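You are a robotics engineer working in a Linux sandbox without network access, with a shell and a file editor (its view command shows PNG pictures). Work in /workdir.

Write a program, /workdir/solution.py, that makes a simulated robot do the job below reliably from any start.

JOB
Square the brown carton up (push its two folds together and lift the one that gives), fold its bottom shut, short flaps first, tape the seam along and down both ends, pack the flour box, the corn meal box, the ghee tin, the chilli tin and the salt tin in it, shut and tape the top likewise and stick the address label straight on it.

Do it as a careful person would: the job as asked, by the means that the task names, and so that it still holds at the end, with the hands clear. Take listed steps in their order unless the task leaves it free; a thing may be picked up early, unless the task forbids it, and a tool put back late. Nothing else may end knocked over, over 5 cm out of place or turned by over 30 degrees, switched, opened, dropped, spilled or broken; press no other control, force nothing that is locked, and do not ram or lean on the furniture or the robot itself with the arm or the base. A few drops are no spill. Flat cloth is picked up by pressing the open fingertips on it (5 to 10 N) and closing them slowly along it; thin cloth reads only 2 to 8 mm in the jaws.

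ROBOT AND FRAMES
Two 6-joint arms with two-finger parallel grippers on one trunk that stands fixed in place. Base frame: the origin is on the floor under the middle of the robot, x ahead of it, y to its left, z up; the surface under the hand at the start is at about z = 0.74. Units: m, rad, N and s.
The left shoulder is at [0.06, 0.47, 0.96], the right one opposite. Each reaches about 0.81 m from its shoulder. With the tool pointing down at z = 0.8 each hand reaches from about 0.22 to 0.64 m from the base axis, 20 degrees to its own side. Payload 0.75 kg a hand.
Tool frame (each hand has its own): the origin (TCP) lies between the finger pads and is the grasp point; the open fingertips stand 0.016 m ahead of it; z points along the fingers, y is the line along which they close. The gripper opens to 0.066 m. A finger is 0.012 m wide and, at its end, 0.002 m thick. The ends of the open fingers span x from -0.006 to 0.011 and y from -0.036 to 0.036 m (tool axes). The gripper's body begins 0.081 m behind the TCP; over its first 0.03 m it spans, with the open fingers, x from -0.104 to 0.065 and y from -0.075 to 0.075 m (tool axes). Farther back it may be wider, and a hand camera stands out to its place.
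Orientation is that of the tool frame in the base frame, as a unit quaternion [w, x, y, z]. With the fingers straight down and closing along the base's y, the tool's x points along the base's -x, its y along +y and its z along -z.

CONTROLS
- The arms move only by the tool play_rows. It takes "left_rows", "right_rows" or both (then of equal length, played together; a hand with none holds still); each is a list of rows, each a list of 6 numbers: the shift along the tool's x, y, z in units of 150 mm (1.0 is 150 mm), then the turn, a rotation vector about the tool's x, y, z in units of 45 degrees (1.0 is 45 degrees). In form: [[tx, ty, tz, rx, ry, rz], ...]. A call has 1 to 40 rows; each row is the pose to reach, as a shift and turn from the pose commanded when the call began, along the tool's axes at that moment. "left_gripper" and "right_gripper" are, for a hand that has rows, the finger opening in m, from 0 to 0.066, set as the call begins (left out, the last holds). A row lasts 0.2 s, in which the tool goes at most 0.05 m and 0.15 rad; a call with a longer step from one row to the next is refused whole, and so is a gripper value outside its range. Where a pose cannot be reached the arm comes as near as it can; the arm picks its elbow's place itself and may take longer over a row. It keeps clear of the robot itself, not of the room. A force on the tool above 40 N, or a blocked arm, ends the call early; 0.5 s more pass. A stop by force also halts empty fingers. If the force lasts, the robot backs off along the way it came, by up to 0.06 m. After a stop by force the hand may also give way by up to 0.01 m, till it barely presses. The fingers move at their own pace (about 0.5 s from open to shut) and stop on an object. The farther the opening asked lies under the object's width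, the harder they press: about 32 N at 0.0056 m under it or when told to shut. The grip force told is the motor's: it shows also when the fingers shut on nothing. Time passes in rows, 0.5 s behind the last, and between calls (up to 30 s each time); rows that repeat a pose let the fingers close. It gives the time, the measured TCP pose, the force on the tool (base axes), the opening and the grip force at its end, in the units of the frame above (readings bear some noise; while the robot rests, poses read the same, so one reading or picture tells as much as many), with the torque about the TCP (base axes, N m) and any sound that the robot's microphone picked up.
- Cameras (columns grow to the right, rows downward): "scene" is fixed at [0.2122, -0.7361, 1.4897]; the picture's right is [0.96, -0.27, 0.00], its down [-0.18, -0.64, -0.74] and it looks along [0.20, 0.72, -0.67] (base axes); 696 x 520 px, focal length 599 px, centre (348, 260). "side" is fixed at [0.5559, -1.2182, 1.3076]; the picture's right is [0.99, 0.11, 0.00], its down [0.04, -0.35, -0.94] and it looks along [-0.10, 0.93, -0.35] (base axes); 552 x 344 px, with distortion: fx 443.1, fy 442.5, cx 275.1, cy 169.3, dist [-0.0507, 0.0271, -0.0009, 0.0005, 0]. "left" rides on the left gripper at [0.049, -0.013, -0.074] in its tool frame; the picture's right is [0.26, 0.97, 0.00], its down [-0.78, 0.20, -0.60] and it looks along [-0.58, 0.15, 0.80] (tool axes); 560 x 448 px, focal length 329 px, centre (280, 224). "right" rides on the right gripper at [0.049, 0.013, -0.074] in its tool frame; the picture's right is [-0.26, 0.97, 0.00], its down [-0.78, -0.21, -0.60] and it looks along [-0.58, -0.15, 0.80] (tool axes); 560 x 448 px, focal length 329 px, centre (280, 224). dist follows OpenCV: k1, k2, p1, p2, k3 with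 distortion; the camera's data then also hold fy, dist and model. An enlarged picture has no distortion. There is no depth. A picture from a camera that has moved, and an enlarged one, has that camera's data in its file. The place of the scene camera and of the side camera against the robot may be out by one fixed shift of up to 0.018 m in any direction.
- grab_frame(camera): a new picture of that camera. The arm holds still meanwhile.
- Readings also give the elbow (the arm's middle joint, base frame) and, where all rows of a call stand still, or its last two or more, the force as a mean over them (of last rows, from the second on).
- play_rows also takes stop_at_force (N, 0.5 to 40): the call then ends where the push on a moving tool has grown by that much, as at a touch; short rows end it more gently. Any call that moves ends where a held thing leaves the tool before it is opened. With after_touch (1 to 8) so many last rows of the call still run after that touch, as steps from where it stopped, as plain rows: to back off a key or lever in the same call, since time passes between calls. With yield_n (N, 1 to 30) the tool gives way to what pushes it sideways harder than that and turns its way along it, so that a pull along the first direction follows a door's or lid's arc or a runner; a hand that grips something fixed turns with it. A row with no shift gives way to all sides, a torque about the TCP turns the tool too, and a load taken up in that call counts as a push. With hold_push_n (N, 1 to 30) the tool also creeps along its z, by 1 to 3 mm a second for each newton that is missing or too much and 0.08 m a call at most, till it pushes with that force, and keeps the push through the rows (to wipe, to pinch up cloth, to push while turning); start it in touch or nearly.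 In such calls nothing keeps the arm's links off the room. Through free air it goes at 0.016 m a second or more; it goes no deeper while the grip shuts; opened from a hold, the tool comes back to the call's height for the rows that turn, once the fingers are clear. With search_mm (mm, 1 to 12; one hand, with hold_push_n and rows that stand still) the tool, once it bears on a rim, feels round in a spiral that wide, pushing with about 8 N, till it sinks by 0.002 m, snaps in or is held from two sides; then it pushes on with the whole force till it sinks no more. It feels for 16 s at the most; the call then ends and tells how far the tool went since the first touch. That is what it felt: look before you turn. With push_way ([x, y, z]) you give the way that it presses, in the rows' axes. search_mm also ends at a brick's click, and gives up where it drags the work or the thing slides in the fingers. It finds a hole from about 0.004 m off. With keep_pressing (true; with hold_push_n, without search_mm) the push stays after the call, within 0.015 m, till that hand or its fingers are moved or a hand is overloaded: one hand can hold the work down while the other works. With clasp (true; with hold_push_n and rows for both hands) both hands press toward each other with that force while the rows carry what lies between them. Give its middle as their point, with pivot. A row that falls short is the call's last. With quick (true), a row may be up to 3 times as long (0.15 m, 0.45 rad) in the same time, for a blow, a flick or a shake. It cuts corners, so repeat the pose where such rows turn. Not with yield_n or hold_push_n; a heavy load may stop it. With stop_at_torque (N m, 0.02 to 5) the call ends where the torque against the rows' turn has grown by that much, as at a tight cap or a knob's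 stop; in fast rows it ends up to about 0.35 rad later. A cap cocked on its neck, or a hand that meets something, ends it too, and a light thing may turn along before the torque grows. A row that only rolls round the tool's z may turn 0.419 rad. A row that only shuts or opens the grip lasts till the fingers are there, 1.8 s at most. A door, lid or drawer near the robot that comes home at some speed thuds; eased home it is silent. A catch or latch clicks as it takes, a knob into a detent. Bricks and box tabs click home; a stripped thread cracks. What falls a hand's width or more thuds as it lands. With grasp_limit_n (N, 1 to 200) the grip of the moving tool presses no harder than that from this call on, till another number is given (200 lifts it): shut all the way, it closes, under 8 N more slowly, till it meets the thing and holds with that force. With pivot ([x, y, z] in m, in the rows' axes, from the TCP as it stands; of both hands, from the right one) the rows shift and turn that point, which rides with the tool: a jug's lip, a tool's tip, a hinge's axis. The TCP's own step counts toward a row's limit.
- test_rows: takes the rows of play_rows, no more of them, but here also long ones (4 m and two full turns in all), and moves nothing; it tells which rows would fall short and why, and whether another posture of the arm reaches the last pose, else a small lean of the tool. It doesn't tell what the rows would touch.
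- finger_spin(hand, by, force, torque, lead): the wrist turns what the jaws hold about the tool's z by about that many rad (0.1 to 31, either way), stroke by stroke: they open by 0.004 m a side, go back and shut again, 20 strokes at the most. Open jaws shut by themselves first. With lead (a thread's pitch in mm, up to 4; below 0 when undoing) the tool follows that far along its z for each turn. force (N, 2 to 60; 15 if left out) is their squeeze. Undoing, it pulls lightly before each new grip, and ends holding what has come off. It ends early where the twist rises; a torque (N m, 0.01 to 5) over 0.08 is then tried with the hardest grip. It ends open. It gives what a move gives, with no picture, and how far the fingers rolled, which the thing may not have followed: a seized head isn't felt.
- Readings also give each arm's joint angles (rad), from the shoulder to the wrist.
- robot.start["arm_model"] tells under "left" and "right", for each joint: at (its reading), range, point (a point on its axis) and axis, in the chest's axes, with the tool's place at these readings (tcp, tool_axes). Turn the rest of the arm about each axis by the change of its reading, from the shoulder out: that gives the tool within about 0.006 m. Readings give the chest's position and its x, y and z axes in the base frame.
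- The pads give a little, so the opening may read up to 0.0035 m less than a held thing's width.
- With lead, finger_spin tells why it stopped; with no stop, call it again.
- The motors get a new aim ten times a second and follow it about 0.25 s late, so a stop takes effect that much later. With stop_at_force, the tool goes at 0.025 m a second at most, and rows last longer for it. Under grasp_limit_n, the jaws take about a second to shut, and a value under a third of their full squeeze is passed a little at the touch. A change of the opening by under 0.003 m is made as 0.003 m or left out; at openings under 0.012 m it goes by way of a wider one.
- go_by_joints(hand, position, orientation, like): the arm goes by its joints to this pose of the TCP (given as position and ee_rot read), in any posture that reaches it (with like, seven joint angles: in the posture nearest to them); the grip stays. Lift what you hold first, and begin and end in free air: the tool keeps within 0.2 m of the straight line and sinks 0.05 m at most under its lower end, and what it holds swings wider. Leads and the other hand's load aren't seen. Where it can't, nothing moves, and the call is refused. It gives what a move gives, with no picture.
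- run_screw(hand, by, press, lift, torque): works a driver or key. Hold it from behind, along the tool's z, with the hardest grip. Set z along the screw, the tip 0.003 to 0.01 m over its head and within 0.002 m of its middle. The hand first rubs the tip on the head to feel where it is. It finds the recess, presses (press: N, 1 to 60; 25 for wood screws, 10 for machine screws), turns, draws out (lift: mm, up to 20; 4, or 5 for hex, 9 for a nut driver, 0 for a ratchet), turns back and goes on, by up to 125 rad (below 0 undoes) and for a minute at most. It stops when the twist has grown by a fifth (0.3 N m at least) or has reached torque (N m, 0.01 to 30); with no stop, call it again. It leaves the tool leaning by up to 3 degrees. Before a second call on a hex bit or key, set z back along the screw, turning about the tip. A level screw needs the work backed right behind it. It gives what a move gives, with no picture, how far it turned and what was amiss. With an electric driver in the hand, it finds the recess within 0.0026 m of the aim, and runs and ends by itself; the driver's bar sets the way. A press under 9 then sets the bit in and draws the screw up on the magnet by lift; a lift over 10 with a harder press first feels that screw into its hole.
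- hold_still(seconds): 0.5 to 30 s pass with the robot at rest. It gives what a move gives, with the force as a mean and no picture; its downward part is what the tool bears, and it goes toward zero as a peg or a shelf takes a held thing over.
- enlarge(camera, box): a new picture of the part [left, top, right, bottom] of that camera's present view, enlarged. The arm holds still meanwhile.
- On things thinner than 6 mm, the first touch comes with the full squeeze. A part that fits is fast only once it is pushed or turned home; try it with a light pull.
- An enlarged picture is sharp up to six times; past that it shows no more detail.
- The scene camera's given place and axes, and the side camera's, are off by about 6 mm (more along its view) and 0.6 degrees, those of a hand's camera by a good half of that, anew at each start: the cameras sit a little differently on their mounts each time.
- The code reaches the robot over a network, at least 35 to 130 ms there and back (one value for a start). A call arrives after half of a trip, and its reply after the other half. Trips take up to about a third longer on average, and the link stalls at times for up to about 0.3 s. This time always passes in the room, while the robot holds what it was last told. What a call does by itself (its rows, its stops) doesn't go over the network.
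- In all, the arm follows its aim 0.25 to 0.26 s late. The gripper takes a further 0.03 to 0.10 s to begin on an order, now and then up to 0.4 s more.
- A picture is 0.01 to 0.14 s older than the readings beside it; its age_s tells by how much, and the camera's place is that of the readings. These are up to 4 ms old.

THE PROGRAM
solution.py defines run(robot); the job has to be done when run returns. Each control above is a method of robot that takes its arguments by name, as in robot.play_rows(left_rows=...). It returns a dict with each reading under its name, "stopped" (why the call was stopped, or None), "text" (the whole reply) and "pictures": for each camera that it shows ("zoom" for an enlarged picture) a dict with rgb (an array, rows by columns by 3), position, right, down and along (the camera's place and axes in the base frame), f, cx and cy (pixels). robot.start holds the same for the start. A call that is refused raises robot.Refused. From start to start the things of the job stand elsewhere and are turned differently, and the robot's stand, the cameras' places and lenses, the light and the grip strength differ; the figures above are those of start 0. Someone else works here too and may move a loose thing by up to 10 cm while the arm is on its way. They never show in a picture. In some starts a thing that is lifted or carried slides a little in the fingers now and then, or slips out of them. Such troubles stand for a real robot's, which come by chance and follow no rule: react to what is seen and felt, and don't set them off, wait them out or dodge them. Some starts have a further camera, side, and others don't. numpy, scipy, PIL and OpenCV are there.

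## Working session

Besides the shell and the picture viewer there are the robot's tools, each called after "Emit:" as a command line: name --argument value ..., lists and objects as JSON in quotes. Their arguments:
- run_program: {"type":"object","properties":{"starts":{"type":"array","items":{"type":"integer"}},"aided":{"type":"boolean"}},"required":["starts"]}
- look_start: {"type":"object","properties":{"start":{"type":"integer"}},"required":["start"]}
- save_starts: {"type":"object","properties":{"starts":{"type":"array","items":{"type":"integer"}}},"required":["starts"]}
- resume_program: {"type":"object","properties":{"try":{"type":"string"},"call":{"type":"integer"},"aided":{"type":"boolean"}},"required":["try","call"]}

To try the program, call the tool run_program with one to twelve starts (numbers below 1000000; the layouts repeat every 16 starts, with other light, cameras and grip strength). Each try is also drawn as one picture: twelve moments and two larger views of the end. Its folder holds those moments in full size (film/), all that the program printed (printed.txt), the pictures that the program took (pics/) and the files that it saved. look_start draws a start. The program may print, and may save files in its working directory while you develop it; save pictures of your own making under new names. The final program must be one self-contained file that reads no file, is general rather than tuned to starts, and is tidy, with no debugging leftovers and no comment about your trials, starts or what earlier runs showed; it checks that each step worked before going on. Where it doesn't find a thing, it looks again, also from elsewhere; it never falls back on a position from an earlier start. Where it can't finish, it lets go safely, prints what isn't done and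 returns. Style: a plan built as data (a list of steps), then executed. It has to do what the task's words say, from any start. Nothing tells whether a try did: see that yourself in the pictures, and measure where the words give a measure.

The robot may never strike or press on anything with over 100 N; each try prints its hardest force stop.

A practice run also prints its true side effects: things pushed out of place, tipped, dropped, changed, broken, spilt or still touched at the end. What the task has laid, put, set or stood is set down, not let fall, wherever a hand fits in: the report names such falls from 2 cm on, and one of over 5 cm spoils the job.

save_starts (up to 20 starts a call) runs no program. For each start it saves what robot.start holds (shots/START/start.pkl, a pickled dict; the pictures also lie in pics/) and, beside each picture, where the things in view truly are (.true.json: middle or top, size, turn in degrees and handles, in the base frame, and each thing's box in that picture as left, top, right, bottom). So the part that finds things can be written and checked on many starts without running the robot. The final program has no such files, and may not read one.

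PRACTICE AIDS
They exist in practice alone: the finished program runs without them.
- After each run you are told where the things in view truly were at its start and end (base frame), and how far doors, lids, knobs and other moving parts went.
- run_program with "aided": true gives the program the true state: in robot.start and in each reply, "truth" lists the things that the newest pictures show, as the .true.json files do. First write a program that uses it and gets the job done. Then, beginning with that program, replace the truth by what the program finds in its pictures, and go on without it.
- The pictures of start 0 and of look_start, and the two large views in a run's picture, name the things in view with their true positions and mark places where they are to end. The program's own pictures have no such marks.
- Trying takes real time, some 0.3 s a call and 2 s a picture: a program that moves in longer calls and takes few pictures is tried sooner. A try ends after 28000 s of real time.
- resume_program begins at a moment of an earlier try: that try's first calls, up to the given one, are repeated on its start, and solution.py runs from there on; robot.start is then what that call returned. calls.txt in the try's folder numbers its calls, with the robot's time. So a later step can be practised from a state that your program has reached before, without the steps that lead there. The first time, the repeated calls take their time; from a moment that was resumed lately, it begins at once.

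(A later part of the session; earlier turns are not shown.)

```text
truly, at the start (base frame, m): brown carton middle [0.384, 0.122, 0.742], turned -64.0 degrees; flour box middle [0.608, 0.331, 0.761], turned -108.0 degrees; brown carton inside top [0.344, 0.102, 0.818], turned -64.0 degrees; corn meal box middle [0.592, 0.47, 0.761], turned -7.0 degrees; ghee tin middle [0.478, 0.466, 0.761], turned 96.0 degrees; chilli tin middle [0.363, 0.296, 0.758], turned -109.0 degrees; salt tin middle [0.333, 0.382, 0.758], turned 98.0 degrees; address label middle [0.491, -0.431, 0.815], turned -87.0 degrees; brown carton front bottom flap middle [0.304, 0.082, 0.742], turned to 0.0 degrees (shut 90.0, open 0.0); brown carton left bottom flap middle [0.294, 0.111, 0.748], turned to 0.0 degrees (shut 90.0, open 0.0); brown carton back bottom flap middle [0.37, -0.052, 0.751], turned to 0.0 degrees (shut 90.0, open 0.0); brown carton right bottom flap middle [0.387, -0.077, 0.744], turned to -0.0 degrees (shut 90.0, open 0.0); brown carton left wall middle [0.37, 0.149, 0.748], turned to 2.0 degrees (shut 90.0, open 0.0); brown carton back wall middle [0.45, -0.013, 0.751], turned to 178.0 degrees (shut 90.0, open 0.0); brown carton left top flap middle [0.446, 0.186, 0.748], turned to 0.0 degrees (shut 90.0, open 0.0); brown carton front top flap middle [0.463, 0.161, 0.742], turned to 0.0 degrees (shut 90.0, open 0.0)
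truly, at the end (base frame, m): brown carton middle [0.345, -0.04, 0.792], turned 160.0 degrees; flour box middle [0.323, 0.052, 0.81], turned -19.0 degrees; brown carton inside top [0.372, 0.032, 0.748], turned 160.0 degrees; corn meal box middle [0.324, 0.053, 0.768], turned -19.0 degrees; ghee tin middle [0.412, -0.031, 0.768], turned 31.0 degrees; chilli tin middle [0.435, 0.044, 0.765], turned -72.0 degrees; salt tin middle [0.387, 0.03, 0.764], turned 98.0 degrees; address label middle [0.356, 0.005, 0.845], turned -110.0 degrees; red tape gun middle [0.461, -0.238, 0.769], turned 16.0 degrees; brown carton back top flap middle [0.378, 0.071, 0.843], turned to 90.3 degrees (shut 90.0, open 0.0); label feeder middle [0.517, -0.43, 0.777], turned -87.0 degrees; brown carton back wall middle [0.391, 0.107, 0.792], turned to 92.6 degrees (shut 90.0, open 0.0); brown carton right top flap middle [0.304, 0.058, 0.839], turned to 90.0 degrees (shut 90.0, open 0.0); brown carton right wall middle [0.268, 0.07, 0.792], turned to 87.4 degrees (shut 90.0, open 0.0); brown carton front top flap middle [0.358, -0.004, 0.843], turned to 90.3 degrees (shut 90.0, open 0.0); brown carton left top flap middle [0.433, 0.009, 0.839], turned to 90.0 degrees (shut 90.0, open 0.0)
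truly, parts that move: brown carton front bottom flap turns from 90 (shut) to 0 (open) degrees: 0 at the start, 0 to 90.3 on the way, 90 at the end; brown carton left bottom flap turns from 90 (shut) to 0 (open) degrees: 0 at the start, 0 to 149.4 on the way, 89.7 at the end; brown carton back bottom flap turns from 90 (shut) to 0 (open) degrees: 0 at the start, -2 to 90.3 on the way, 90 at the end; brown carton right bottom flap turns from 90 (shut) to 0 (open) degrees: -0 at the start, -0.1 to 145.9 on the way, 89.7 at the end; brown carton left wall turns from 90 (shut) to 0 (open) degrees: 2 at the start, 2 to 99.1 on the way, 87.4 at the end; brown carton back wall turns from 90 (shut) to 0 (open) degrees: 178 at the start, 45 to 178 on the way, 92.6 at the end; brown carton left top flap turns from 90 (shut) to 0 (open) degrees: 0 at the start, -104.2 to 121.7 on the way, 90 at the end; brown carton front top flap turns from 90 (shut) to 0 (open) degrees: 0 at the start, -103.1 to 90.3 on the way, 90.3 at the end

start 39: the program ran to its end; ended at 608 s after 299 calls; force stops 0; side effects: none; picture: runs/114_start39/film.png
truly, at the start (base frame, m): brown carton middle [0.419, 0.132, 0.742], turned -109.0 degrees; flour box middle [0.393, 0.371, 0.761], turned 1.0 degrees; brown carton inside top [0.377, 0.146, 0.818], turned -109.0 degrees; corn meal box middle [0.541, 0.351, 0.761], turned -175.0 degrees; ghee tin middle [0.291, 0.328, 0.761], turned 85.0 degrees; chilli tin middle [0.242, 0.409, 0.758], turned -69.0 degrees; salt tin middle [0.341, 0.53, 0.758], turned 84.0 degrees; address label middle [0.422, -0.469, 0.815], turned -67.0 degrees; brown carton back bottom flap middle [0.286, 0.019, 0.751], turned to 0.0 degrees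 (shut 90.0, open 0.0); brown carton back wall middle [0.37, -0.01, 0.751], turned to 178.0 degrees (shut 90.0, open 0.0); brown carton front bottom flap middle [0.335, 0.161, 0.742], turned to 0.0 degrees (shut 90.0, open 0.0); brown carton left bottom flap middle [0.349, 0.188, 0.748], turned to 0.0 degrees (shut 90.0, open 0.0); brown carton back top flap middle [0.454, -0.039, 0.751], turned to 0.0 degrees (shut 90.0, open 0.0); brown carton left wall middle [0.429, 0.16, 0.748], turned to 2.0 degrees (shut 90.0, open 0.0); brown carton right top flap middle [0.44, -0.066, 0.744], turned to -0.0 degrees (shut 90.0, open 0.0); brown carton front top flap middle [0.503, 0.103, 0.742], turned to 0.0 degrees (shut 90.0, open 0.0)
truly, at the end (base frame, m): brown carton middle [0.307, -0.055, 0.866], turned -15.0 degrees; flour box middle [0.393, 0.371, 0.761], turned 1.0 degrees; brown carton inside top [0.327, 0.02, 0.911], turned -15.0 degrees; corn meal box middle [0.541, 0.351, 0.761], turned -175.0 degrees; ghee tin middle [0.291, 0.328, 0.761], turned 85.0 degrees; chilli tin middle [0.242, 0.409, 0.758], turned -69.0 degrees; salt tin middle [0.341, 0.53, 0.758], turned 84.0 degrees; address label middle [0.422, -0.469, 0.815], turned -67.0 degrees; brown carton front bottom flap middle [0.317, -0.018, 0.917], turned to 90.3 degrees (shut 90.0, open 0.0); brown carton back bottom flap middle [0.34, 0.056, 0.917], turned to 90.3 degrees (shut 90.0, open 0.0); brown carton left bottom flap middle [0.262, 0.036, 0.913], turned to 90.4 degrees (shut 90.0, open 0.0); brown carton back wall middle [0.35, 0.093, 0.866], turned to 91.6 degrees (shut 90.0, open 0.0); brown carton left wall middle [0.225, 0.047, 0.866], turned to 88.4 degrees (shut 90.0, open 0.0);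 brown carton right bottom flap middle [0.395, 0.002, 0.913], turned to 90.8 degrees (shut 90.0, open 0.0); brown carton right wall middle [0.432, -0.008, 0.866], turned to 88.4 degrees (shut 90.0, open 0.0); brown carton front top flap middle [0.307, -0.054, 0.778], turned to 0.6 degrees (shut 90.0, open 0.0)
truly, parts that move: brown carton back bottom flap turns from 90 (shut) to 0 (open) degrees: 0 at the start, -2 to 90.4 on the way, 90.3 at the end; brown carton back wall turns from 90 (shut) to 0 (open) degrees: 178 at the start, 45 to 178 on the way, 91.6 at the end; brown carton front bottom flap turns from 90 (shut) to 0 (open) degrees: 0 at the start, -0.1 to 90.4 on the way, 90.3 at the end; brown carton left bottom flap turns from 90 (shut) to 0 (open) degrees: 0 at the start, 0 to 147.7 on the way, 90.4 at the end; brown carton back top flap turns from 90 (shut) to 0 (open) degrees: 0 at the start, 0 to 1.2 on the way, 1 at the end; brown carton left wall turns from 90 (shut) to 0 (open) degrees: 2 at the start, 2 to 95.5 on the way, 88.4 at the end; brown carton right top flap turns from 90 (shut) to 0 (open) degrees: -0 at the start, -0 to -0 on the way, 0 at the end; brown carton front top flap turns from 90 (shut) to 0 (open) degrees: 0 at the start, 0 to 1 on the way, 0.6 at the end
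EXC ['carry_out'] it did not come out right

start 44: the program ran to its end; ended at 1420 s after 694 calls; force stops 0; side effects: none; picture: runs/114_start44/film.png
truly, at the start (base frame, m): brown carton middle [0.478, 0.088, 0.742], turned -170.0 degrees; flour box middle [0.501, 0.315, 0.761], turned -61.0 degrees; brown carton inside top [0.47, 0.132, 0.818], turned -170.0 degrees; corn meal box middle [0.394, 0.486, 0.761], turned 35.0 degrees; ghee tin middle [0.35, 0.37, 0.761], turned 138.0 degrees; chilli tin middle [0.608, 0.354, 0.758], turned -66.0 degrees; salt tin middle [0.268, 0.235, 0.758], turned 142.0 degrees; address label middle [0.428, -0.421, 0.815], turned -100.0 degrees; brown carton back top flap middle [0.346, -0.026, 0.751], turned to 0.0 degrees (shut 90.0, open 0.0); brown carton right top flap middle [0.316, -0.028, 0.744], turned to -0.0 degrees (shut 90.0, open 0.0); brown carton back wall middle [0.33, 0.061, 0.751], turned to 178.0 degrees (shut 90.0, open 0.0); brown carton front top flap middle [0.494, 0.001, 0.742], turned to 0.0 degrees (shut 90.0, open 0.0); brown carton left top flap middle [0.523, 0.01, 0.748], turned to 0.0 degrees (shut 90.0, open 0.0); brown carton back bottom flap middle [0.314, 0.149, 0.751], turned to 0.0 degrees (shut 90.0, open 0.0); brown carton left wall middle [0.507, 0.094, 0.748], turned to 2.0 degrees (shut 90.0, open 0.0); brown carton front bottom flap middle [0.462, 0.176, 0.742], turned to 0.0 degrees (shut 90.0, open 0.0)
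truly, at the end (base frame, m): brown carton middle [0.356, -0.042, 0.792], turned 160.0 degrees; flour box middle [0.337, 0.051, 0.81], turned -21.0 degrees; brown carton inside top [0.382, 0.03, 0.748], turned 160.0 degrees; corn meal box middle [0.334, 0.048, 0.768], turned 160.0 degrees; ghee tin middle [0.419, -0.032, 0.768], turned 91.0 degrees; chilli tin middle [0.446, 0.042, 0.765], turned -34.0 degrees; salt tin middle [0.389, 0.028, 0.761], turned 142.0 degrees; address label middle [0.368, 0.002, 0.845], turned -110.0 degrees; label feeder middle [0.454, -0.425, 0.777], turned -100.0 degrees; brown carton back top flap middle [0.394, 0.067, 0.843], turned to 90.3 degrees (shut 90.0, open 0.0); brown carton right top flap middle [0.317, 0.054, 0.839], turned to 90.0 degrees (shut 90.0, open 0.0); brown carton back wall middle [0.407, 0.103, 0.792], turned to 90.5 degrees (shut 90.0, open 0.0); red tape gun middle [0.526, -0.267, 0.769], turned -1.0 degrees; brown carton right wall middle [0.281, 0.067, 0.792], turned to 89.5 degrees (shut 90.0, open 0.0); brown carton front top flap middle [0.369, -0.006, 0.843], turned to 90.3 degrees (shut 90.0, open 0.0); brown carton left top flap middle [0.446, 0.007, 0.839], turned to 90.0 degrees (shut 90.0, open 0.0)
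truly, parts that move: brown carton back top flap turns from 90 (shut) to 0 (open) degrees: 0 at the start, -103.5 to 90.3 on the way, 90.3 at the end; brown carton right top flap turns from 90 (shut) to 0 (open) degrees: -0 at the start, -103.4 to 95.4 on the way, 90 at the end; brown carton back wall turns from 90 (shut) to 0 (open) degrees: 178 at the start, 45 to 178 on the way, 90.5 at the end; brown carton front top flap turns from 90 (shut) to 0 (open) degrees: 0 at the start, -104.5 to 90.3 on the way, 90.3 at the end; brown carton left top flap turns from 90 (shut) to 0 (open) degrees: 0 at the start, -103.8 to 124.4 on the way, 90 at the end; brown carton back bottom flap turns from 90 (shut) to 0 (open) degrees: 0 at the start, -2 to 90.6 on the way, 90 at the end; brown carton left wall turns from 90 (shut) to 0 (open) degrees: 2 at the start, 2 to 96.3 on the way, 89.5 at the end; brown carton front bottom flap turns from 90 (shut) to 0 (open) degrees: 0 at the start, 0 to 90.5 on the way, 90 at the end

start 34: the program ran to its end; ended at 1000 s after 495 calls; force stops 0; side effects: none; picture: runs/114_start34/film.png
truly, at the start (base frame, m): brown carton middle [0.37, 0.205, 0.742], turned -90.0 degrees; flour box middle [0.495, 0.374, 0.761], turned 74.0 degrees; brown carton inside top [0.325, 0.205, 0.818], turned -90.0 degrees; corn meal box middle [0.442, 0.542, 0.761], turned -91.0 degrees; ghee tin middle [0.342, 0.431, 0.761], turned 68.0 degrees; chilli tin middle [0.23, 0.383, 0.758], turned -97.0 degrees; salt tin middle [0.267, 0.513, 0.758], turned -13.0 degrees; address label middle [0.475, -0.31, 0.815], turned -90.0 degrees; brown carton back wall middle [0.37, 0.055, 0.751], turned to 178.0 degrees (shut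 90.0, open 0.0); brown carton right bottom flap middle [0.285, 0.025, 0.744], turned to -0.0 degrees (shut 90.0, open 0.0); brown carton back bottom flap middle [0.281, 0.055, 0.751], turned to 0.0 degrees (shut 90.0, open 0.0); brown carton right top flap middle [0.455, 0.025, 0.744], turned to -0.0 degrees (shut 90.0, open 0.0); brown carton back top flap middle [0.459, 0.055, 0.751], turned to 0.0 degrees (shut 90.0, open 0.0); red tape gun middle [0.384, -0.151, 0.769], turned 10.0 degrees; brown carton left wall middle [0.37, 0.235, 0.748], turned to 2.0 degrees (shut 90.0, open 0.0); brown carton left top flap middle [0.455, 0.235, 0.748], turned to 0.0 degrees (shut 90.0, open 0.0)
truly, at the end (base frame, m): brown carton middle [0.329, 0.006, 0.792], turned 138.0 degrees; flour box middle [0.495, 0.374, 0.761], turned 74.0 degrees; brown carton inside top [0.381, 0.063, 0.748], turned 138.0 degrees; corn meal box middle [0.442, 0.542, 0.761], turned -91.0 degrees; ghee tin middle [0.406, 0.004, 0.768], turned -6.0 degrees; chilli tin middle [0.23, 0.383, 0.758], turned -97.0 degrees; salt tin middle [0.267, 0.513, 0.758], turned -13.0 degrees; address label middle [0.475, -0.31, 0.815], turned -90.0 degrees; brown carton right top flap middle [0.278, 0.156, 0.863], turned to -51.4 degrees (shut 90.0, open 0.0); brown carton front top flap middle [0.309, -0.016, 0.866], turned to -52.7 degrees (shut 90.0, open 0.0); brown carton right wall middle [0.3, 0.136, 0.792], turned to 88.5 degrees (shut 90.0, open 0.0); red tape gun middle [0.389, -0.15, 0.769], turned 10.0 degrees; brown carton left top flap middle [0.482, -0.027, 0.862], turned to -52.4 degrees (shut 90.0, open 0.0); brown carton back top flap middle [0.45, 0.145, 0.866], turned to -52.4 degrees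 (shut 90.0, open 0.0); brown carton right bottom flap middle [0.329, 0.111, 0.746], turned to 90.0 degrees (shut 90.0, open 0.0); brown carton back wall middle [0.43, 0.123, 0.792], turned to 91.5 degrees (shut 90.0, open 0.0)
truly, parts that move: brown carton back wall turns from 90 (shut) to 0 (open) degrees: 178 at the start, 45 to 178 on the way, 91.5 at the end; brown carton right bottom flap turns from 90 (shut) to 0 (open) degrees: -0 at the start, -0 to 145.1 on the way, 90 at the end; brown carton back bottom flap turns from 90 (shut) to 0 (open) degrees: 0 at the start, -2.1 to 90.5 on the way, 90.3 at the end; brown carton right top flap turns from 90 (shut) to 0 (open) degrees: -0 at the start, -102.4 to -0 on the way, -51.4 at the end; brown carton back top flap turns from 90 (shut) to 0 (open) degrees: 0 at the start, -103.8 to 1.5 on the way, -52.4 at the end; brown carton left wall turns from 90 (shut) to 0 (open) degrees: 2 at the start, 2 to 97.3 on the way, 88.5 at the end; brown carton left top flap turns from 90 (shut) to 0 (open) degrees: 0 at the start, -103.7 to 1.2 on the way, -52.4 at the end; brown carton left bottom flap turns from 90 (shut) to 0 (open) degrees: 0 at the start, 0 to 148.3 on the way, 90 at the end
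EXC ['carry_out', 'pack', 'set_aside', 'transfer'] the chilli tin could not be picked up and carried

start 38: the program ran to its end; ended at 1504 s after 756 calls; force stops 0; side effects: none; picture: runs/114_start38/film.png
truly, at the start (base frame, m): brown carton middle [0.461, 0.141, 0.742], turned -104.0 degrees; flour box middle [0.626, 0.404, 0.761], turned -100.0 degrees; brown carton inside top [0.417, 0.152, 0.818], turned -104.0 degrees; corn meal box middle [0.265, 0.304, 0.761], turned -10.0 degrees; ghee tin middle [0.525, 0.343, 0.761], turned 0.0 degrees; chilli tin middle [0.314, 0.462, 0.758], turned 159.0 degrees; salt tin middle [0.403, 0.332, 0.758], turned 148.0 degrees; address label middle [0.644, -0.371, 0.815], turned -96.0 degrees; brown carton back bottom flap middle [0.338, 0.017, 0.751], turned to 0.0 degrees (shut 90.0, open 0.0); brown carton right bottom flap middle [0.335, -0.013, 0.744], turned to -0.0 degrees (shut 90.0, open 0.0); brown carton back wall middle [0.424, -0.004, 0.751], turned to 178.0 degrees (shut 90.0, open 0.0); brown carton right wall middle [0.417, -0.034, 0.744], turned to 2.0 degrees (shut 90.0, open 0.0); brown carton front bottom flap middle [0.374, 0.163, 0.742], turned to 0.0 degrees (shut 90.0, open 0.0); brown carton left bottom flap middle [0.385, 0.191, 0.748], turned to 0.0 degrees (shut 90.0, open 0.0); brown carton back top flap middle [0.511, -0.026, 0.751], turned to 0.0 degrees (shut 90.0, open 0.0); red tape gun middle [0.418, -0.206, 0.769], turned 21.0 degrees
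truly, at the end (base frame, m): brown carton middle [0.344, -0.044, 0.792], turned 160.0 degrees; flour box middle [0.323, 0.051, 0.81], turned -20.0 degrees; brown carton inside top [0.37, 0.028, 0.748], turned 160.0 degrees; corn meal box middle [0.322, 0.05, 0.768], turned -20.0 degrees; ghee tin middle [0.407, -0.034, 0.768], turned -59.0 degrees; chilli tin middle [0.438, 0.037, 0.765], turned -179.0 degrees; address label middle [0.356, -0.002, 0.845], turned -111.0 degrees; red tape gun middle [0.419, -0.204, 0.769], turned 22.0 degrees; brown carton back top flap middle [0.38, 0.065, 0.843], turned to 90.3 degrees (shut 90.0, open 0.0); brown carton right top flap middle [0.304, 0.053, 0.839], turned to 90.0 degrees (shut 90.0, open 0.0); brown carton back wall middle [0.394, 0.101, 0.792], turned to 91.3 degrees (shut 90.0, open 0.0); brown carton right wall middle [0.268, 0.066, 0.792], turned to 88.7 degrees (shut 90.0, open 0.0); brown carton front top flap middle [0.357, -0.008, 0.843], turned to 90.3 degrees (shut 90.0, open 0.0); brown carton left top flap middle [0.433, 0.004, 0.839], turned to 90.0 degrees (shut 90.0, open 0.0); brown carton back bottom flap middle [0.38, 0.065, 0.742], turned to 90.0 degrees (shut 90.0, open 0.0); brown carton right bottom flap middle [0.304, 0.053, 0.745], turned to 89.7 degrees (shut 90.0, open 0.0)
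truly, parts that move: brown carton back bottom flap turns from 90 (shut) to 0 (open) degrees: 0 at the start, -2.1 to 90.5 on the way, 90 at the end; brown carton right bottom flap turns from 90 (shut) to 0 (open) degrees: -0 at the start, -0 to 146.8 on the way, 89.7 at the end; brown carton back wall turns from 90 (shut) to 0 (open) degrees: 178 at the start, 45 to 178 on the way, 91.3 at the end; brown carton right wall turns from 90 (shut) to 0 (open) degrees: 2 at the start, 2 to 135 on the way, 88.7 at the end; brown carton front bottom flap turns from 90 (shut) to 0 (open) degrees: 0 at the start, 0 to 90.4 on the way, 90 at the end; brown carton left bottom flap turns from 90 (shut) to 0 (open) degrees: 0 at the start, 0 to 150.2 on the way, 89.7 at the end; brown carton back top flap turns from 90 (shut) to 0 (open) degrees: 0 at the start, -104 to 90.3 on the way, 90.3 at the end; brown carton left wall turns from 90 (shut) to 0 (open) degrees: 2 at the start, 2 to 96.8 on the way, 88.7 at the end

start 40: the program ran to its end; ended at 1310 s after 651 calls; force stops 0; side effects: none; picture: runs/114_start40/film.png
truly, at the start (base frame, m): brown carton middle [0.438, 0.176, 0.742], turned -90.0 degrees; flour box middle [0.456, 0.448, 0.761], turned -35.0 degrees; brown carton inside top [0.394, 0.176, 0.818], turned -90.0 degrees; corn meal box middle [0.575, 0.519, 0.761], turned 24.0 degrees; ghee tin middle [0.298, 0.356, 0.761], turned -72.0 degrees; chilli tin middle [0.446, 0.635, 0.758], turned -171.0 degrees; salt tin middle [0.28, 0.47, 0.758], turned 159.0 degrees; address label middle [0.438, -0.37, 0.815], turned -64.0 degrees; brown carton back bottom flap middle [0.35, 0.026, 0.751], turned to 0.0 degrees (shut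 90.0, open 0.0); brown carton right bottom flap middle [0.354, -0.004, 0.744], turned to -0.0 degrees (shut 90.0, open 0.0); brown carton front bottom flap middle [0.35, 0.176, 0.742], turned to 0.0 degrees (shut 90.0, open 0.0); brown carton back wall middle [0.439, 0.026, 0.751], turned to 178.0 degrees (shut 90.0, open 0.0); brown carton left bottom flap middle [0.353, 0.206, 0.748], turned to 0.0 degrees (shut 90.0, open 0.0); brown carton left wall middle [0.438, 0.206, 0.748], turned to 2.0 degrees (shut 90.0, open 0.0); brown carton back top flap middle [0.527, 0.026, 0.751], turned to 0.0 degrees (shut 90.0, open 0.0); brown carton front top flap middle [0.527, 0.176, 0.742], turned to 0.0 degrees (shut 90.0, open 0.0)
truly, at the end (base frame, m): brown carton middle [0.346, -0.041, 0.792], turned 159.0 degrees; flour box middle [0.326, 0.052, 0.768], turned -21.0 degrees; brown carton inside top [0.373, 0.031, 0.748], turned 159.0 degrees; corn meal box middle [0.326, 0.054, 0.81], turned 159.0 degrees; ghee tin middle [0.411, -0.029, 0.768], turned -111.0 degrees; chilli tin middle [0.443, 0.039, 0.765], turned 170.0 degrees; salt tin middle [0.386, 0.027, 0.764], turned 137.0 degrees; address label middle [0.362, 0.003, 0.845], turned -111.0 degrees; label feeder middle [0.461, -0.359, 0.777], turned -64.0 degrees; brown carton back top flap middle [0.384, 0.068, 0.843], turned to 90.3 degrees (shut 90.0, open 0.0); brown carton right top flap middle [0.308, 0.057, 0.839], turned to 90.0 degrees (shut 90.0, open 0.0); brown carton back wall middle [0.398, 0.104, 0.792], turned to 91.2 degrees (shut 90.0, open 0.0); brown carton right wall middle [0.272, 0.07, 0.792], turned to 88.8 degrees (shut 90.0, open 0.0); red tape gun middle [0.508, -0.184, 0.769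], turned -1.0 degrees; brown carton front top flap middle [0.359, -0.005, 0.843], turned to 90.3 degrees (shut 90.0, open 0.0); brown carton left top flap middle [0.436, 0.006, 0.839], turned to 90.0 degrees (shut 90.0, open 0.0)
truly, parts that move: brown carton back bottom flap turns from 90 (shut) to 0 (open) degrees: 0 at the start, -2 to 90.5 on the way, 90 at the end; brown carton right bottom flap turns from 90 (shut) to 0 (open) degrees: -0 at the start, -0 to 147.1 on the way, 89.7 at the end; brown carton front bottom flap turns from 90 (shut) to 0 (open) degrees: 0 at the start, 0 to 90.5 on the way, 90 at the end; brown carton back wall turns from 90 (shut) to 0 (open) degrees: 178 at the start, 45 to 178 on the way, 91.2 at the end; brown carton left bottom flap turns from 90 (shut) to 0 (open) degrees: 0 at the start, 0 to 149 on the way, 89.7 at the end; brown carton left wall turns from 90 (shut) to 0 (open) degrees: 2 at the start, 2 to 95.9 on the way, 88.8 at the end; brown carton back top flap turns from 90 (shut) to 0 (open) degrees: 0 at the start, -106.1 to 90.3 on the way, 90.3 at the end; brown carton front top flap turns from 90 (shut) to 0 (open) degrees: 0 at the start, -104.8 to 90.3 on the way, 90.3 at the end

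start 42: the program ran to its end; ended at 1448 s after 722 calls; force stops 0; side effects: none; picture: runs/114_start42/film.png
truly, at the start (base frame, m): brown carton middle [0.387, 0.111, 0.742], turned -110.0 degrees; flour box middle [0.315, 0.455, 0.761], turned -58.0 degrees; brown carton inside top [0.345, 0.127, 0.818], turned -110.0 degrees; corn meal box middle [0.451, 0.34, 0.761], turned -175.0 degrees; ghee tin middle [0.34, 0.303, 0.761], turned -114.0 degrees; chilli tin middle [0.228, 0.221, 0.758], turned -87.0 degrees; salt tin middle [0.568, 0.326, 0.758], turned -19.0 degrees; address label middle [0.539, -0.428, 0.815], turned -80.0 degrees; brown carton back wall middle [0.334, -0.029, 0.751], turned to 178.0 degrees (shut 90.0, open 0.0); brown carton right wall middle [0.324, -0.058, 0.744], turned to 2.0 degrees (shut 90.0, open 0.0); brown carton back top flap middle [0.418, -0.06, 0.751], turned to 0.0 degrees (shut 90.0, open 0.0); brown carton right top flap middle [0.403, -0.087, 0.744], turned to -0.0 degrees (shut 90.0, open 0.0); brown carton back bottom flap middle [0.251, 0.002, 0.751], turned to 0.0 degrees (shut 90.0, open 0.0); brown carton right bottom flap middle [0.244, -0.028, 0.744], turned to -0.0 degrees (shut 90.0, open 0.0); brown carton front top flap middle [0.47, 0.08, 0.742], turned to 0.0 degrees (shut 90.0, open 0.0); brown carton left wall middle [0.397, 0.139, 0.748], turned to 2.0 degrees (shut 90.0, open 0.0)
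truly, at the end (base frame, m): brown carton middle [0.315, -0.043, 0.792], turned 150.0 degrees; flour box middle [0.311, 0.056, 0.768], turned -31.0 degrees; brown carton inside top [0.353, 0.024, 0.748], turned 150.0 degrees; corn meal box middle [0.309, 0.054, 0.81], turned -30.0 degrees; ghee tin middle [0.379, -0.038, 0.768], turned 170.0 degrees; chilli tin middle [0.419, 0.018, 0.765], turned -62.0 degrees; salt tin middle [0.367, 0.022, 0.764], turned -36.0 degrees; address label middle [0.335, 0.004, 0.845], turned -120.0 degrees; red tape gun middle [0.476, -0.269, 0.769], turned -2.0 degrees; brown carton back top flap middle [0.368, 0.06, 0.843], turned to 90.3 degrees (shut 90.0, open 0.0); brown carton right top flap middle [0.292, 0.061, 0.839], turned to 90.0 degrees (shut 90.0, open 0.0); brown carton back wall middle [0.387, 0.093, 0.792], turned to 92.2 degrees (shut 90.0, open 0.0); brown carton right wall middle [0.258, 0.079, 0.792], turned to 87.8 degrees (shut 90.0, open 0.0); label feeder middle [0.565, -0.423, 0.777], turned -80.0 degrees; brown carton front top flap middle [0.334, -0.01, 0.843], turned to 90.3 degrees (shut 90.0, open 0.0); brown carton left top flap middle [0.41, -0.01, 0.839], turned to 90.0 degrees (shut 90.0, open 0.0)
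truly, parts that move: brown carton back wall turns from 90 (shut) to 0 (open) degrees: 178 at the start, 45 to 178 on the way, 92.2 at the end; brown carton right wall turns from 90 (shut) to 0 (open) degrees: 2 at the start, 2 to 135 on the way, 87.8 at the end; brown carton back top flap turns from 90 (shut) to 0 (open) degrees: 0 at the start, -105 to 90.3 on the way, 90.3 at the end; brown carton right top flap turns from 90 (shut) to 0 (open) degrees: -0 at the start, -102.6 to 95.5 on the way, 90 at the end; brown carton back bottom flap turns from 90 (shut) to 0 (open) degrees: 0 at the start, -2 to 90.4 on the way, 90 at the end; brown carton right bottom flap turns from 90 (shut) to 0 (open) degrees: -0 at the start, -0 to 146.7 on the way, 89.7 at the end; brown carton front top flap turns from 90 (shut) to 0 (open) degrees: 0 at the start, -105.9 to 90.3 on the way, 90.3 at the end; brown carton left wall turns from 90 (shut) to 0 (open) degrees: 2 at the start, 2 to 98.7 on the way, 87.8 at the end

start 46: the program ran to its end; ended at 1544 s after 743 calls; force stops 0; side effects: none; picture: runs/114_start46/film.png
truly, at the start (base frame, m): brown carton middle [0.52, 0.205, 0.742], turned -90.0 degrees; flour box middle [0.652, 0.369, 0.761], turned -37.0 degrees; brown carton inside top [0.475, 0.205, 0.818], turned -90.0 degrees; corn meal box middle [0.653, 0.546, 0.761], turned 9.0 degrees; ghee tin middle [0.374, 0.515, 0.761], turned 85.0 degrees; chilli tin middle [0.564, 0.565, 0.758], turned 38.0 degrees; salt tin middle [0.346, 0.404, 0.758], turned 89.0 degrees; address label middle [0.625, -0.31, 0.815], turned -90.0 degrees; brown carton back bottom flap middle [0.431, 0.055, 0.751], turned to 0.0 degrees (shut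 90.0, open 0.0); brown carton right bottom flap middle [0.435, 0.025, 0.744], turned to -0.0 degrees (shut 90.0, open 0.0); brown carton back wall middle [0.52, 0.055, 0.751], turned to 178.0 degrees (shut 90.0, open 0.0); brown carton left bottom flap middle [0.435, 0.235, 0.748], turned to 0.0 degrees (shut 90.0, open 0.0); brown carton right wall middle [0.52, 0.025, 0.744], turned to 2.0 degrees (shut 90.0, open 0.0); brown carton front bottom flap middle [0.431, 0.205, 0.742], turned to 0.0 degrees (shut 90.0, open 0.0); brown carton left wall middle [0.52, 0.235, 0.748], turned to 2.0 degrees (shut 90.0, open 0.0); red tape gun middle [0.534, -0.151, 0.769], turned 10.0 degrees
truly, at the end (base frame, m): brown carton middle [0.339, -0.047, 0.792], turned 155.0 degrees; flour box middle [0.328, 0.048, 0.768], turned -24.0 degrees; brown carton inside top [0.371, 0.023, 0.748], turned 155.0 degrees; corn meal box middle [0.323, 0.045, 0.81], turned 156.0 degrees; ghee tin middle [0.406, -0.04, 0.768], turned 6.0 degrees; chilli tin middle [0.442, 0.027, 0.765], turned 10.0 degrees; salt tin middle [0.388, 0.019, 0.764], turned 82.0 degrees; address label middle [0.357, -0.007, 0.845], turned -115.0 degrees; brown carton back top flap middle [0.386, 0.059, 0.843], turned to 90.2 degrees (shut 90.0, open 0.0); brown carton right top flap middle [0.308, 0.052, 0.839], turned to 89.9 degrees (shut 90.0, open 0.0); brown carton back wall middle [0.402, 0.094, 0.792], turned to 90.5 degrees (shut 90.0, open 0.0); brown carton right wall middle [0.274, 0.068, 0.792], turned to 89.5 degrees (shut 90.0, open 0.0); brown carton front top flap middle [0.355, -0.012, 0.843], turned to 90.3 degrees (shut 90.0, open 0.0); brown carton left top flap middle [0.433, -0.005,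 0.839], turned to 89.9 degrees (shut 90.0, open 0.0); red tape gun middle [0.538, -0.15, 0.769], turned 11.0 degrees; brown carton right bottom flap middle [0.308, 0.052, 0.745], turned to 89.7 degrees (shut 90.0, open 0.0)
truly, parts that move: brown carton back bottom flap turns from 90 (shut) to 0 (open) degrees: 0 at the start, -2.1 to 90.6 on the way, 90 at the end; brown carton right bottom flap turns from 90 (shut) to 0 (open) degrees: -0 at the start, -0 to 143 on the way, 89.7 at the end; brown carton back wall turns from 90 (shut) to 0 (open) degrees: 178 at the start, 45 to 178 on the way, 90.5 at the end; brown carton left bottom flap turns from 90 (shut) to 0 (open) degrees: 0 at the start, 0 to 149.5 on the way, 89.7 at the end; brown carton right wall turns from 90 (shut) to 0 (open) degrees: 2 at the start, 2 to 135 on the way, 89.5 at the end; brown carton front bottom flap turns from 90 (shut) to 0 (open) degrees: 0 at the start, 0 to 90.6 on the way, 90 at the end; brown carton left wall turns from 90 (shut) to 0 (open) degrees: 2 at the start, 2 to 97.5 on the way, 89.5 at the end; brown carton left top flap turns from 90 (shut) to 0 (open) degrees: 0 at the start, -104.6 to 129.3 on the way, 89.9 at the end

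start 33: the program ran to its end; ended at 1295 s after 646 calls; force stops 0; side effects: none; picture: runs/114_start33/film.png
truly, at the start (base frame, m): brown carton middle [0.376, 0.085, 0.742], turned -91.0 degrees; flour box middle [0.62, 0.308, 0.761], turned -93.0 degrees; brown carton inside top [0.332, 0.086, 0.818], turned -91.0 degrees; corn meal box middle [0.731, 0.371, 0.761], turned 6.0 degrees; ghee tin middle [0.624, 0.458, 0.761], turned 84.0 degrees; chilli tin middle [0.559, 0.208, 0.758], turned 151.0 degrees; salt tin middle [0.461, 0.404, 0.758], turned -81.0 degrees; address label middle [0.534, -0.435, 0.815], turned -112.0 degrees; brown carton back bottom flap middle [0.286, -0.064, 0.751], turned to 0.0 degrees (shut 90.0, open 0.0); brown carton left wall middle [0.377, 0.115, 0.748], turned to 2.0 degrees (shut 90.0, open 0.0); brown carton left top flap middle [0.461, 0.114, 0.748], turned to 0.0 degrees (shut 90.0, open 0.0); brown carton right bottom flap middle [0.289, -0.094, 0.744], turned to -0.0 degrees (shut 90.0, open 0.0); brown carton back wall middle [0.375, -0.065, 0.751], turned to 178.0 degrees (shut 90.0, open 0.0); brown carton left bottom flap middle [0.292, 0.116, 0.748], turned to 0.0 degrees (shut 90.0, open 0.0); brown carton right wall middle [0.374, -0.095, 0.744], turned to 2.0 degrees (shut 90.0, open 0.0); brown carton front top flap middle [0.465, 0.084, 0.742], turned to 0.0 degrees (shut 90.0, open 0.0)
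truly, at the end (base frame, m): brown carton middle [0.349, -0.042, 0.792], turned 160.0 degrees; flour box middle [0.33, 0.049, 0.768], turned -20.0 degrees; brown carton inside top [0.375, 0.03, 0.748], turned 160.0 degrees; corn meal box middle [0.328, 0.048, 0.81], turned 160.0 degrees; ghee tin middle [0.417, -0.031, 0.768], turned 16.0 degrees; chilli tin middle [0.444, 0.039, 0.765], turned -167.0 degrees; salt tin middle [0.391, 0.03, 0.764], turned -91.0 degrees; address label middle [0.362, 0.002, 0.845], turned -111.0 degrees; red tape gun middle [0.478, -0.256, 0.769], turned 2.0 degrees; brown carton back top flap middle [0.388, 0.067, 0.843], turned to 90.3 degrees (shut 90.0, open 0.0); brown carton back wall middle [0.401, 0.102, 0.792], turned to 90.5 degrees (shut 90.0, open 0.0); brown carton right top flap middle [0.31, 0.054, 0.839], turned to 90.0 degrees (shut 90.0, open 0.0); brown carton right wall middle [0.274, 0.067, 0.792], turned to 89.5 degrees (shut 90.0, open 0.0); label feeder middle [0.558, -0.445, 0.777], turned -112.0 degrees; brown carton front top flap middle [0.362, -0.006, 0.843], turned to 90.3 degrees (shut 90.0, open 0.0); brown carton left top flap middle [0.439, 0.006, 0.839], turned to 90.0 degrees (shut 90.0, open 0.0)
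truly, parts that move: brown carton back bottom flap turns from 90 (shut) to 0 (open) degrees: 0 at the start, -2 to 90.6 on the way, 90 at the end; brown carton left wall turns from 90 (shut) to 0 (open) degrees: 2 at the start, 2 to 96.1 on the way, 89.5 at the end; brown carton left top flap turns from 90 (shut) to 0 (open) degrees: 0 at the start, -103.4 to 125.4 on the way, 90 at the end; brown carton right bottom flap turns from 90 (shut) to 0 (open) degrees: -0 at the start, -0 to 145.6 on the way, 89.7 at the end; brown carton back wall turns from 90 (shut) to 0 (open) degrees: 178 at the start, 45 to 178 on the way, 90.5 at the end; brown carton left bottom flap turns from 90 (shut) to 0 (open) degrees: 0 at the start, 0 to 148.1 on the way, 89.7 at the end; brown carton right wall turns from 90 (shut) to 0 (open) degrees: 2 at the start, 2 to 135 on the way, 89.5 at the end; brown carton front top flap turns from 90 (shut) to 0 (open) degrees: 0 at the start, -104.8 to 90.3 on the way, 90.3 at the end
```

```bash
cd /workdir/runs; for d in 114_*; do echo "-- $d: $(grep -c . $d/log.txt) lines"; awk '/^== /{s=$2} /STOPPED|CHECK FAILED|EXC|ANCHOR|REFUSED|NO LOOK|WALL\?|thud|NOTE|taped\?|labelled\?/{print "   ", s, $0}' $d/log.txt | sed 's/  */ /g' | cut -c1-130; done
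```

```text
-- 114_start16: 344 lines
 7 taped? True [1. 1.] [86. 87. 90. 90.]
 14 taped? True [1. 1.] [84. 84. 90. 90.]
 15 labelled? [-3,31,0] 0.1 1.0 114
-- 114_start20: 339 lines
 7 taped? True [1. 1.] [85. 89. 90. 90.]
 14 taped? True [1. 1.] [83. 83. 90. 90.]
 15 labelled? [2,30,0] -0.1 1.0 116
-- 114_start29: 348 lines
 7 taped? True [1. 1.] [87. 92. 90. 90.]
 14 taped? True [1. 1.] [85. 86. 90. 90.]
 15 labelled? [4,34,0] -1.3 0.93 106
-- 114_start31: 339 lines
 7 taped? True [1. 1.] [87. 88. 90. 90.]
 14 taped? True [1. 1.] [83. 84. 90. 90.]
 15 labelled? [3,31,0] -0.0 1.0 114
-- 114_start33: 325 lines
 7 taped? True [1. 1.] [87. 92. 90. 90.]
 14 taped? True [1. 1.] [85. 86. 90. 90.]
 15 labelled? [2,31,0] -0.4 1.0 114
-- 114_start34: 303 lines
 7 taped? False [1. 1.] [86. 84. 90. 90.]
 7 CHECK FAILED tape the bottom
 7 taped? True [1. 1.] [87. 84. 90. 90.]
 11 NOTE left hand out of reach, approached as far as the arm can row 3 (row 3: the arm would meet the robot's body; short by 0.00
 11 ANCHOR left [-1,0,-32]
 11 NOTE left hand out of reach, approached as far as the arm can row 3 (row 3: the arm would meet the robot's body; short by 0.00
 11 ANCHOR left [-1,0,-31]
 11 NOTE left hand out of reach, approached as far as the arm can row 3 (row 3: the arm would meet the robot's body; short by 0.00
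 11 ANCHOR left [-1,0,-32]
 11 NOTE left hand out of reach, approached as far as the arm can row 3 (row 3: the arm would meet the robot's body; short by 0.01
 11 ANCHOR left [0,0,-33]
 11 NOTE left hand out of reach, approached as far as the arm can row 3 (row 3: the arm would meet the robot's body; short by 0.00
 11 ANCHOR left [-1,0,-31]
 11 NOTE left hand out of reach, approached as far as the arm can row 3 (row 3: the arm would meet the robot's body; short by 0.00
 11 ANCHOR left [-1,0,-32]
 11 EXC [('carry_out', 2153), ('pack', 1976), ('set_aside', 1200), ('transfer', 1183)] Trouble('the chilli tin could not be picked
-- 114_start38: 409 lines
 7 taped? False [0.7 0.7] [87. 87. 90. 90.]
 7 CHECK FAILED tape the bottom
 7 taped? True [1. 1.] [89. 84. 90. 90.]
 14 taped? True [1. 1.] [84. 84. 90. 90.]
 15 labelled? [2,34,0] -1.1 1.0 114
-- 114_start39: 187 lines
 7 taped? True [1. 1.] [86. 84. 90. 90.]
 8 NOTE right hand out of reach, approached as far as the arm can row 5 (row 5: the arm would meet the robot's body; short by 0.00
 8 ANCHOR left [-1,-1,0]
 8 ANCHOR right [-1,-2,-10]
 8 NOTE right hand out of reach, approached as far as the arm can row 2 (row 2: the arm would meet the robot's body; short by 0.01
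 8 ANCHOR left [0,-12,1]
 8 ANCHOR right [6,22,-9]
 8 NOTE right hand out of reach, approached as far as the arm can row 1 (row 1: the arm would meet the robot's body; short by 0.00
 8 ANCHOR left [0,2,1]
 8 ANCHOR right [0,5,-9]
 8 NOTE right hand out of reach, approached as far as the arm can row 1 (row 1: the arm would meet the robot's body; short by 0.01
 8 ANCHOR left [4,15,127]
 8 ANCHOR right [-9,-26,116]
 8 CHECK FAILED tip the box onto its end
 8 NOTE right hand out of reach, approached as far as the arm can row 5 (row 5: the arm would meet the robot's body; short by 0.00
 8 ANCHOR left [-1,-1,-1]
 8 ANCHOR right [-2,-2,-9]
 8 NOTE right hand out of reach, approached as far as the arm can row 2 (row 2: the arm would meet the robot's body; short by 0.00
 8 ANCHOR left [1,-10,0]
 8 ANCHOR right [4,20,-9]
 8 NOTE right hand out of reach, approached as far as the arm can row 2 (row 2: the arm would meet the robot's body; short by 0.00
 8 ANCHOR left [-3,1,0]
 8 ANCHOR right [-1,3,-8]
 8 NOTE right hand out of reach, approached as far as the arm can row 1 (row 1: the arm would meet the robot's body; short by 0.01
 8 ANCHOR left [1,16,127]
 8 ANCHOR right [-9,-27,115]
 8 CHECK FAILED tip the box onto its end
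 8 NOTE right hand out of reach, approached as far as the arm can row 5 (row 5: the arm would meet the robot's body; short by 0.00
 8 ANCHOR left [0,0,-1]
 8 ANCHOR right [-1,-2,-10]
 8 NOTE right hand out of reach, approached as far as the arm can row 1 (row 1: the arm would meet the robot's body; short by 0.00
 8 ANCHOR left [-4,-20,0]
 8 ANCHOR right [5,23,-9]
 8 NOTE right hand out of reach, approached as far as the arm can row 1 (row 1: the arm would meet the robot's body; short by 0.00
 8 ANCHOR left [-2,-3,1]
 8 ANCHOR right [0,7,-7]
 8 NOTE right hand out of reach, approached as far as the arm can row 1 (row 1: the arm would meet the robot's body; short by 0.03
 8 ANCHOR left [-2,-1,128]
 8 ANCHOR right [-9,-24,117]
 8 CHECK FAILED tip the box onto its end
 8 EXC [('carry_out', 2157)] Trouble('it did not come out right')
-- 114_start40: 332 lines
 7 taped? True [1. 1.] [84. 83. 90. 90.]
 11 WALL? elbow pack/transfer/pick 8 [437,636,772]
 11 WALL? elbow pack/transfer 6 [437,636,782]
 14 taped? True [1. 1.] [82. 82. 90. 90.]
 15 labelled? [0,30,0] 0.2 1.0 114
-- 114_start42: 366 lines
 2 NOTE left hand out of reach, approached as far as the arm can row 4 (row 4: the arm would meet the robot's body; short by 0.007
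 2 ANCHOR left [-2,0,-20]
 2 STOPPED stopped in row 1 (left hand): the held thing left the tool; the commanded pose is now the measured one 170.0
 2 NOTE left hand out of reach, approached as far as the arm can row 4 (row 4: the arm would meet the robot's body; short by 0.007
 2 ANCHOR left [-1,1,-19]
 7 taped? True [1. 1.] [86. 85. 90. 90.]
 14 taped? True [1. 1.] [84. 84. 90. 90.]
 15 labelled? [3,27,0] -0.2 1.0 114
-- 114_start44: 351 lines
 7 taped? True [1. 1.] [88. 90. 90. 90.]
 14 taped? True [1. 1.] [85. 88. 90. 90.]
 15 labelled? [3,32,0] -0.3 1.0 114
-- 114_start46: 367 lines
 7 taped? True [1. 1.] [91. 94. 90. 90.]
 11 STOPPED stopped in row 4 (left hand): the held thing left the tool; the commanded pose is now the measured one 829.7
 14 taped? True [1. 1.] [86. 87. 90. 90.]
 15 labelled? [0,33,0] -0.6 1.0 114
```

```bash
cd /workdir/dev; ./sec 114_start34 11 220 | head -30; ./sec 114_start39 8 260 | head -8; ./sec 114_start39 2 | grep site; ./sec 114_start42 2 200 | head -24; ./sec 114_start46 11 | grep -B4 -A8 STOPPED
```

```text
== 11 pack the goods (call 414, 840 s, view 61)
 watch [378,66] 139.4 0.9 167
 spot ghee tin [338,431] off [-4,0] 
 track ghee tin [-1,1] 0.0 -2 0.92 80 view 63
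 at ghee tin L lag=[-1,0,0] g=65.9
 shut L lag=[0,-1,1] g=53.2
 watch [378,66] 139.2 0.91 156
 watch [378,66] 139.2 0.85 137
 down ghee tin L lag=[-1,-1,-1] g=53.2 Bb=90 C[332,8,792] y138 t90 Fb=90 Ft=-53 L=88 Lb=90 Lt=-52 Rb=90
 spot ghee tin [401,5] off [-5,1] 
 shows ghee tin 0.83 1823 view 66
 spot chilli tin [226,382] off [-4,-1] 
 track chilli tin [-1,2] 0.0 -1 1.0 69 view 68
 NOTE left hand out of reach, approached as far as the arm can row 3 (row 3: the arm would meet the robot's body; short by 0.009 m and 0.0 rad)
 ANCHOR left [-1,0,-32]
 at chilli tin L lag=[0,0,0] g=65.9
 shut L lag=[0,-1,0] g=0.0
 spot chilli tin [226,382] off [-4,-1] 
 track chilli tin [-2,2] 0.0 -1 1.0 69 view 70
 NOTE left hand out of reach, approached as far as the arm can row 3 (row 3: the arm would meet the robot's body; short by 0.007 m and 0.0 rad)
 ANCHOR left [-1,0,-31]
 at chilli tin L lag=[0,0,0] g=65.9
 shut L lag=[0,-1,1] g=0.0
 spot chilli tin [227,382] off [-3,-1] 
 track chilli tin [-2,2] -0.0 0 1.0 69 view 72
 NOTE left hand out of reach, approached as far as the arm can row 3 (row 3: the arm would meet the robot's body; short by 0.009 m and 0.0 rad)
 ANCHOR left [-1,0,-32]
 at chilli tin L lag=[0,0,1] g=65.9
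 shut L lag=[0,-1,1] g=0.0
 spot chilli tin [226,383] off [-4,0] 
== 8 tip the box onto its end (call 240, 508 s, view 42)
 NOTE right hand out of reach, approached as far as the arm can row 5 (row 5: the arm would meet the robot's body; short by 0.007 m and 0.0 rad)
 ANCHOR left [-1,-1,0]
 ANCHOR right [-1,-2,-10]
 NOTE right hand out of reach, approached as far as the arm can row 2 (row 2: the arm would meet the robot's body; short by 0.011 m and 0.017 rad)
 ANCHOR left [0,-12,1]
 ANCHOR right [6,22,-9]
 clasp L lag=[-2,1,0] g=42.0 R lag=[-1,-1,0] g=41.9 Bb=90 Bt=1 C[307,-55,866] y-15 t90 Fb=90 Ft=1 L=88 Lb=90 Rb=91
 site [390,60] -97 [169,50,130,43,64,19]
 site [330,20] 165 [81,14,144,100,61,13,28]
 site [335,20] 90 [72,90,70,164,75,42]
 site [380,40] 140 [14,37,130,14,15,59]
 site [380,40] 155 [110,32,170,150,23,51,112]
 site [375,30] 160 [14,150,80,32,109]
== 2 make room (call 63, 122 s, view 27)
 site [365,40] -97 [179,81,110,44,39,31]
 site [345,20] 160 [82,20,122,120,27,13,48]
 site [350,20] 90 [62,82,90,125,90,42]
 site [365,20] 135 [7,74,120,11,6,58]
 site [365,20] 150 [94,14,111,140,22,51,123]
 site [360,20] 155 [12,140,68,21,125]
 spot ghee tin [346,303] off [6,0] 
 track ghee tin [0,0] -0.0 -1 1.0 82 view 28
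 at ghee tin L lag=[-1,0,1] g=65.9
 shut L lag=[-1,0,1] g=52.9
 aside ghee tin [460,480,740] 15
 aside ghee tin [460,480,740] 15
 down ghee tin L lag=[1,1,0] g=52.9 C[387,111,742] y-110 t0 Fb=0 L=2 Lb=0 Lt=0 Rt=-0
 spot chilli tin [234,221] off [6,0] 
 track chilli tin [0,0] -0.0 0 1.0 68 view 30
 NOTE left hand out of reach, approached as far as the arm can row 4 (row 4: the arm would meet the robot's body; short by 0.007 m and 0.0 rad)
 ANCHOR left [-2,0,-20]
 at chilli tin L lag=[0,0,0] g=65.9
 shut L lag=[1,0,1] g=44.8
 STOPPED stopped in row 1 (left hand): the held thing left the tool; the commanded pose is now the measured one 170.0
 spot chilli tin [235,221] off [6,0] 
 track chilli tin [0,0] -0.0 -1 1.0 67 view 32
 NOTE left hand out of reach, approached as far as the arm can row 4 (row 4: the arm would meet the robot's body; short by 0.007 m and 0.0 rad)
 spot ghee tin [378,508] off [4,-7] 
 track ghee tin [2,3] 0.0 2 1.0 86 view 62
 at ghee tin L lag=[0,0,1] g=65.9
 shut L lag=[1,0,1] g=52.8
 STOPPED stopped in row 4 (left hand): the held thing left the tool; the commanded pose is now the measured one 829.7
 spot ghee tin [367,520] off [5,-7] 
 track ghee tin [1,4] 0.0 2 1.0 87 view 64
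 at ghee tin L lag=[-2,-1,0] g=65.9
 shut L lag=[-2,-1,1] g=53.1
 watch [402,52] 136.8 0.94 161
 watch [402,53] 136.8 0.88 145
 down ghee tin L lag=[-5,-3,-1] g=53.1 Bb=90 C[349,5,792] y137 t90 Fb=90 Ft=-53 L=90 Lb=90 Lt=-53 Rb=91
 spot ghee tin [422,-10] off [-7,-9] 
```

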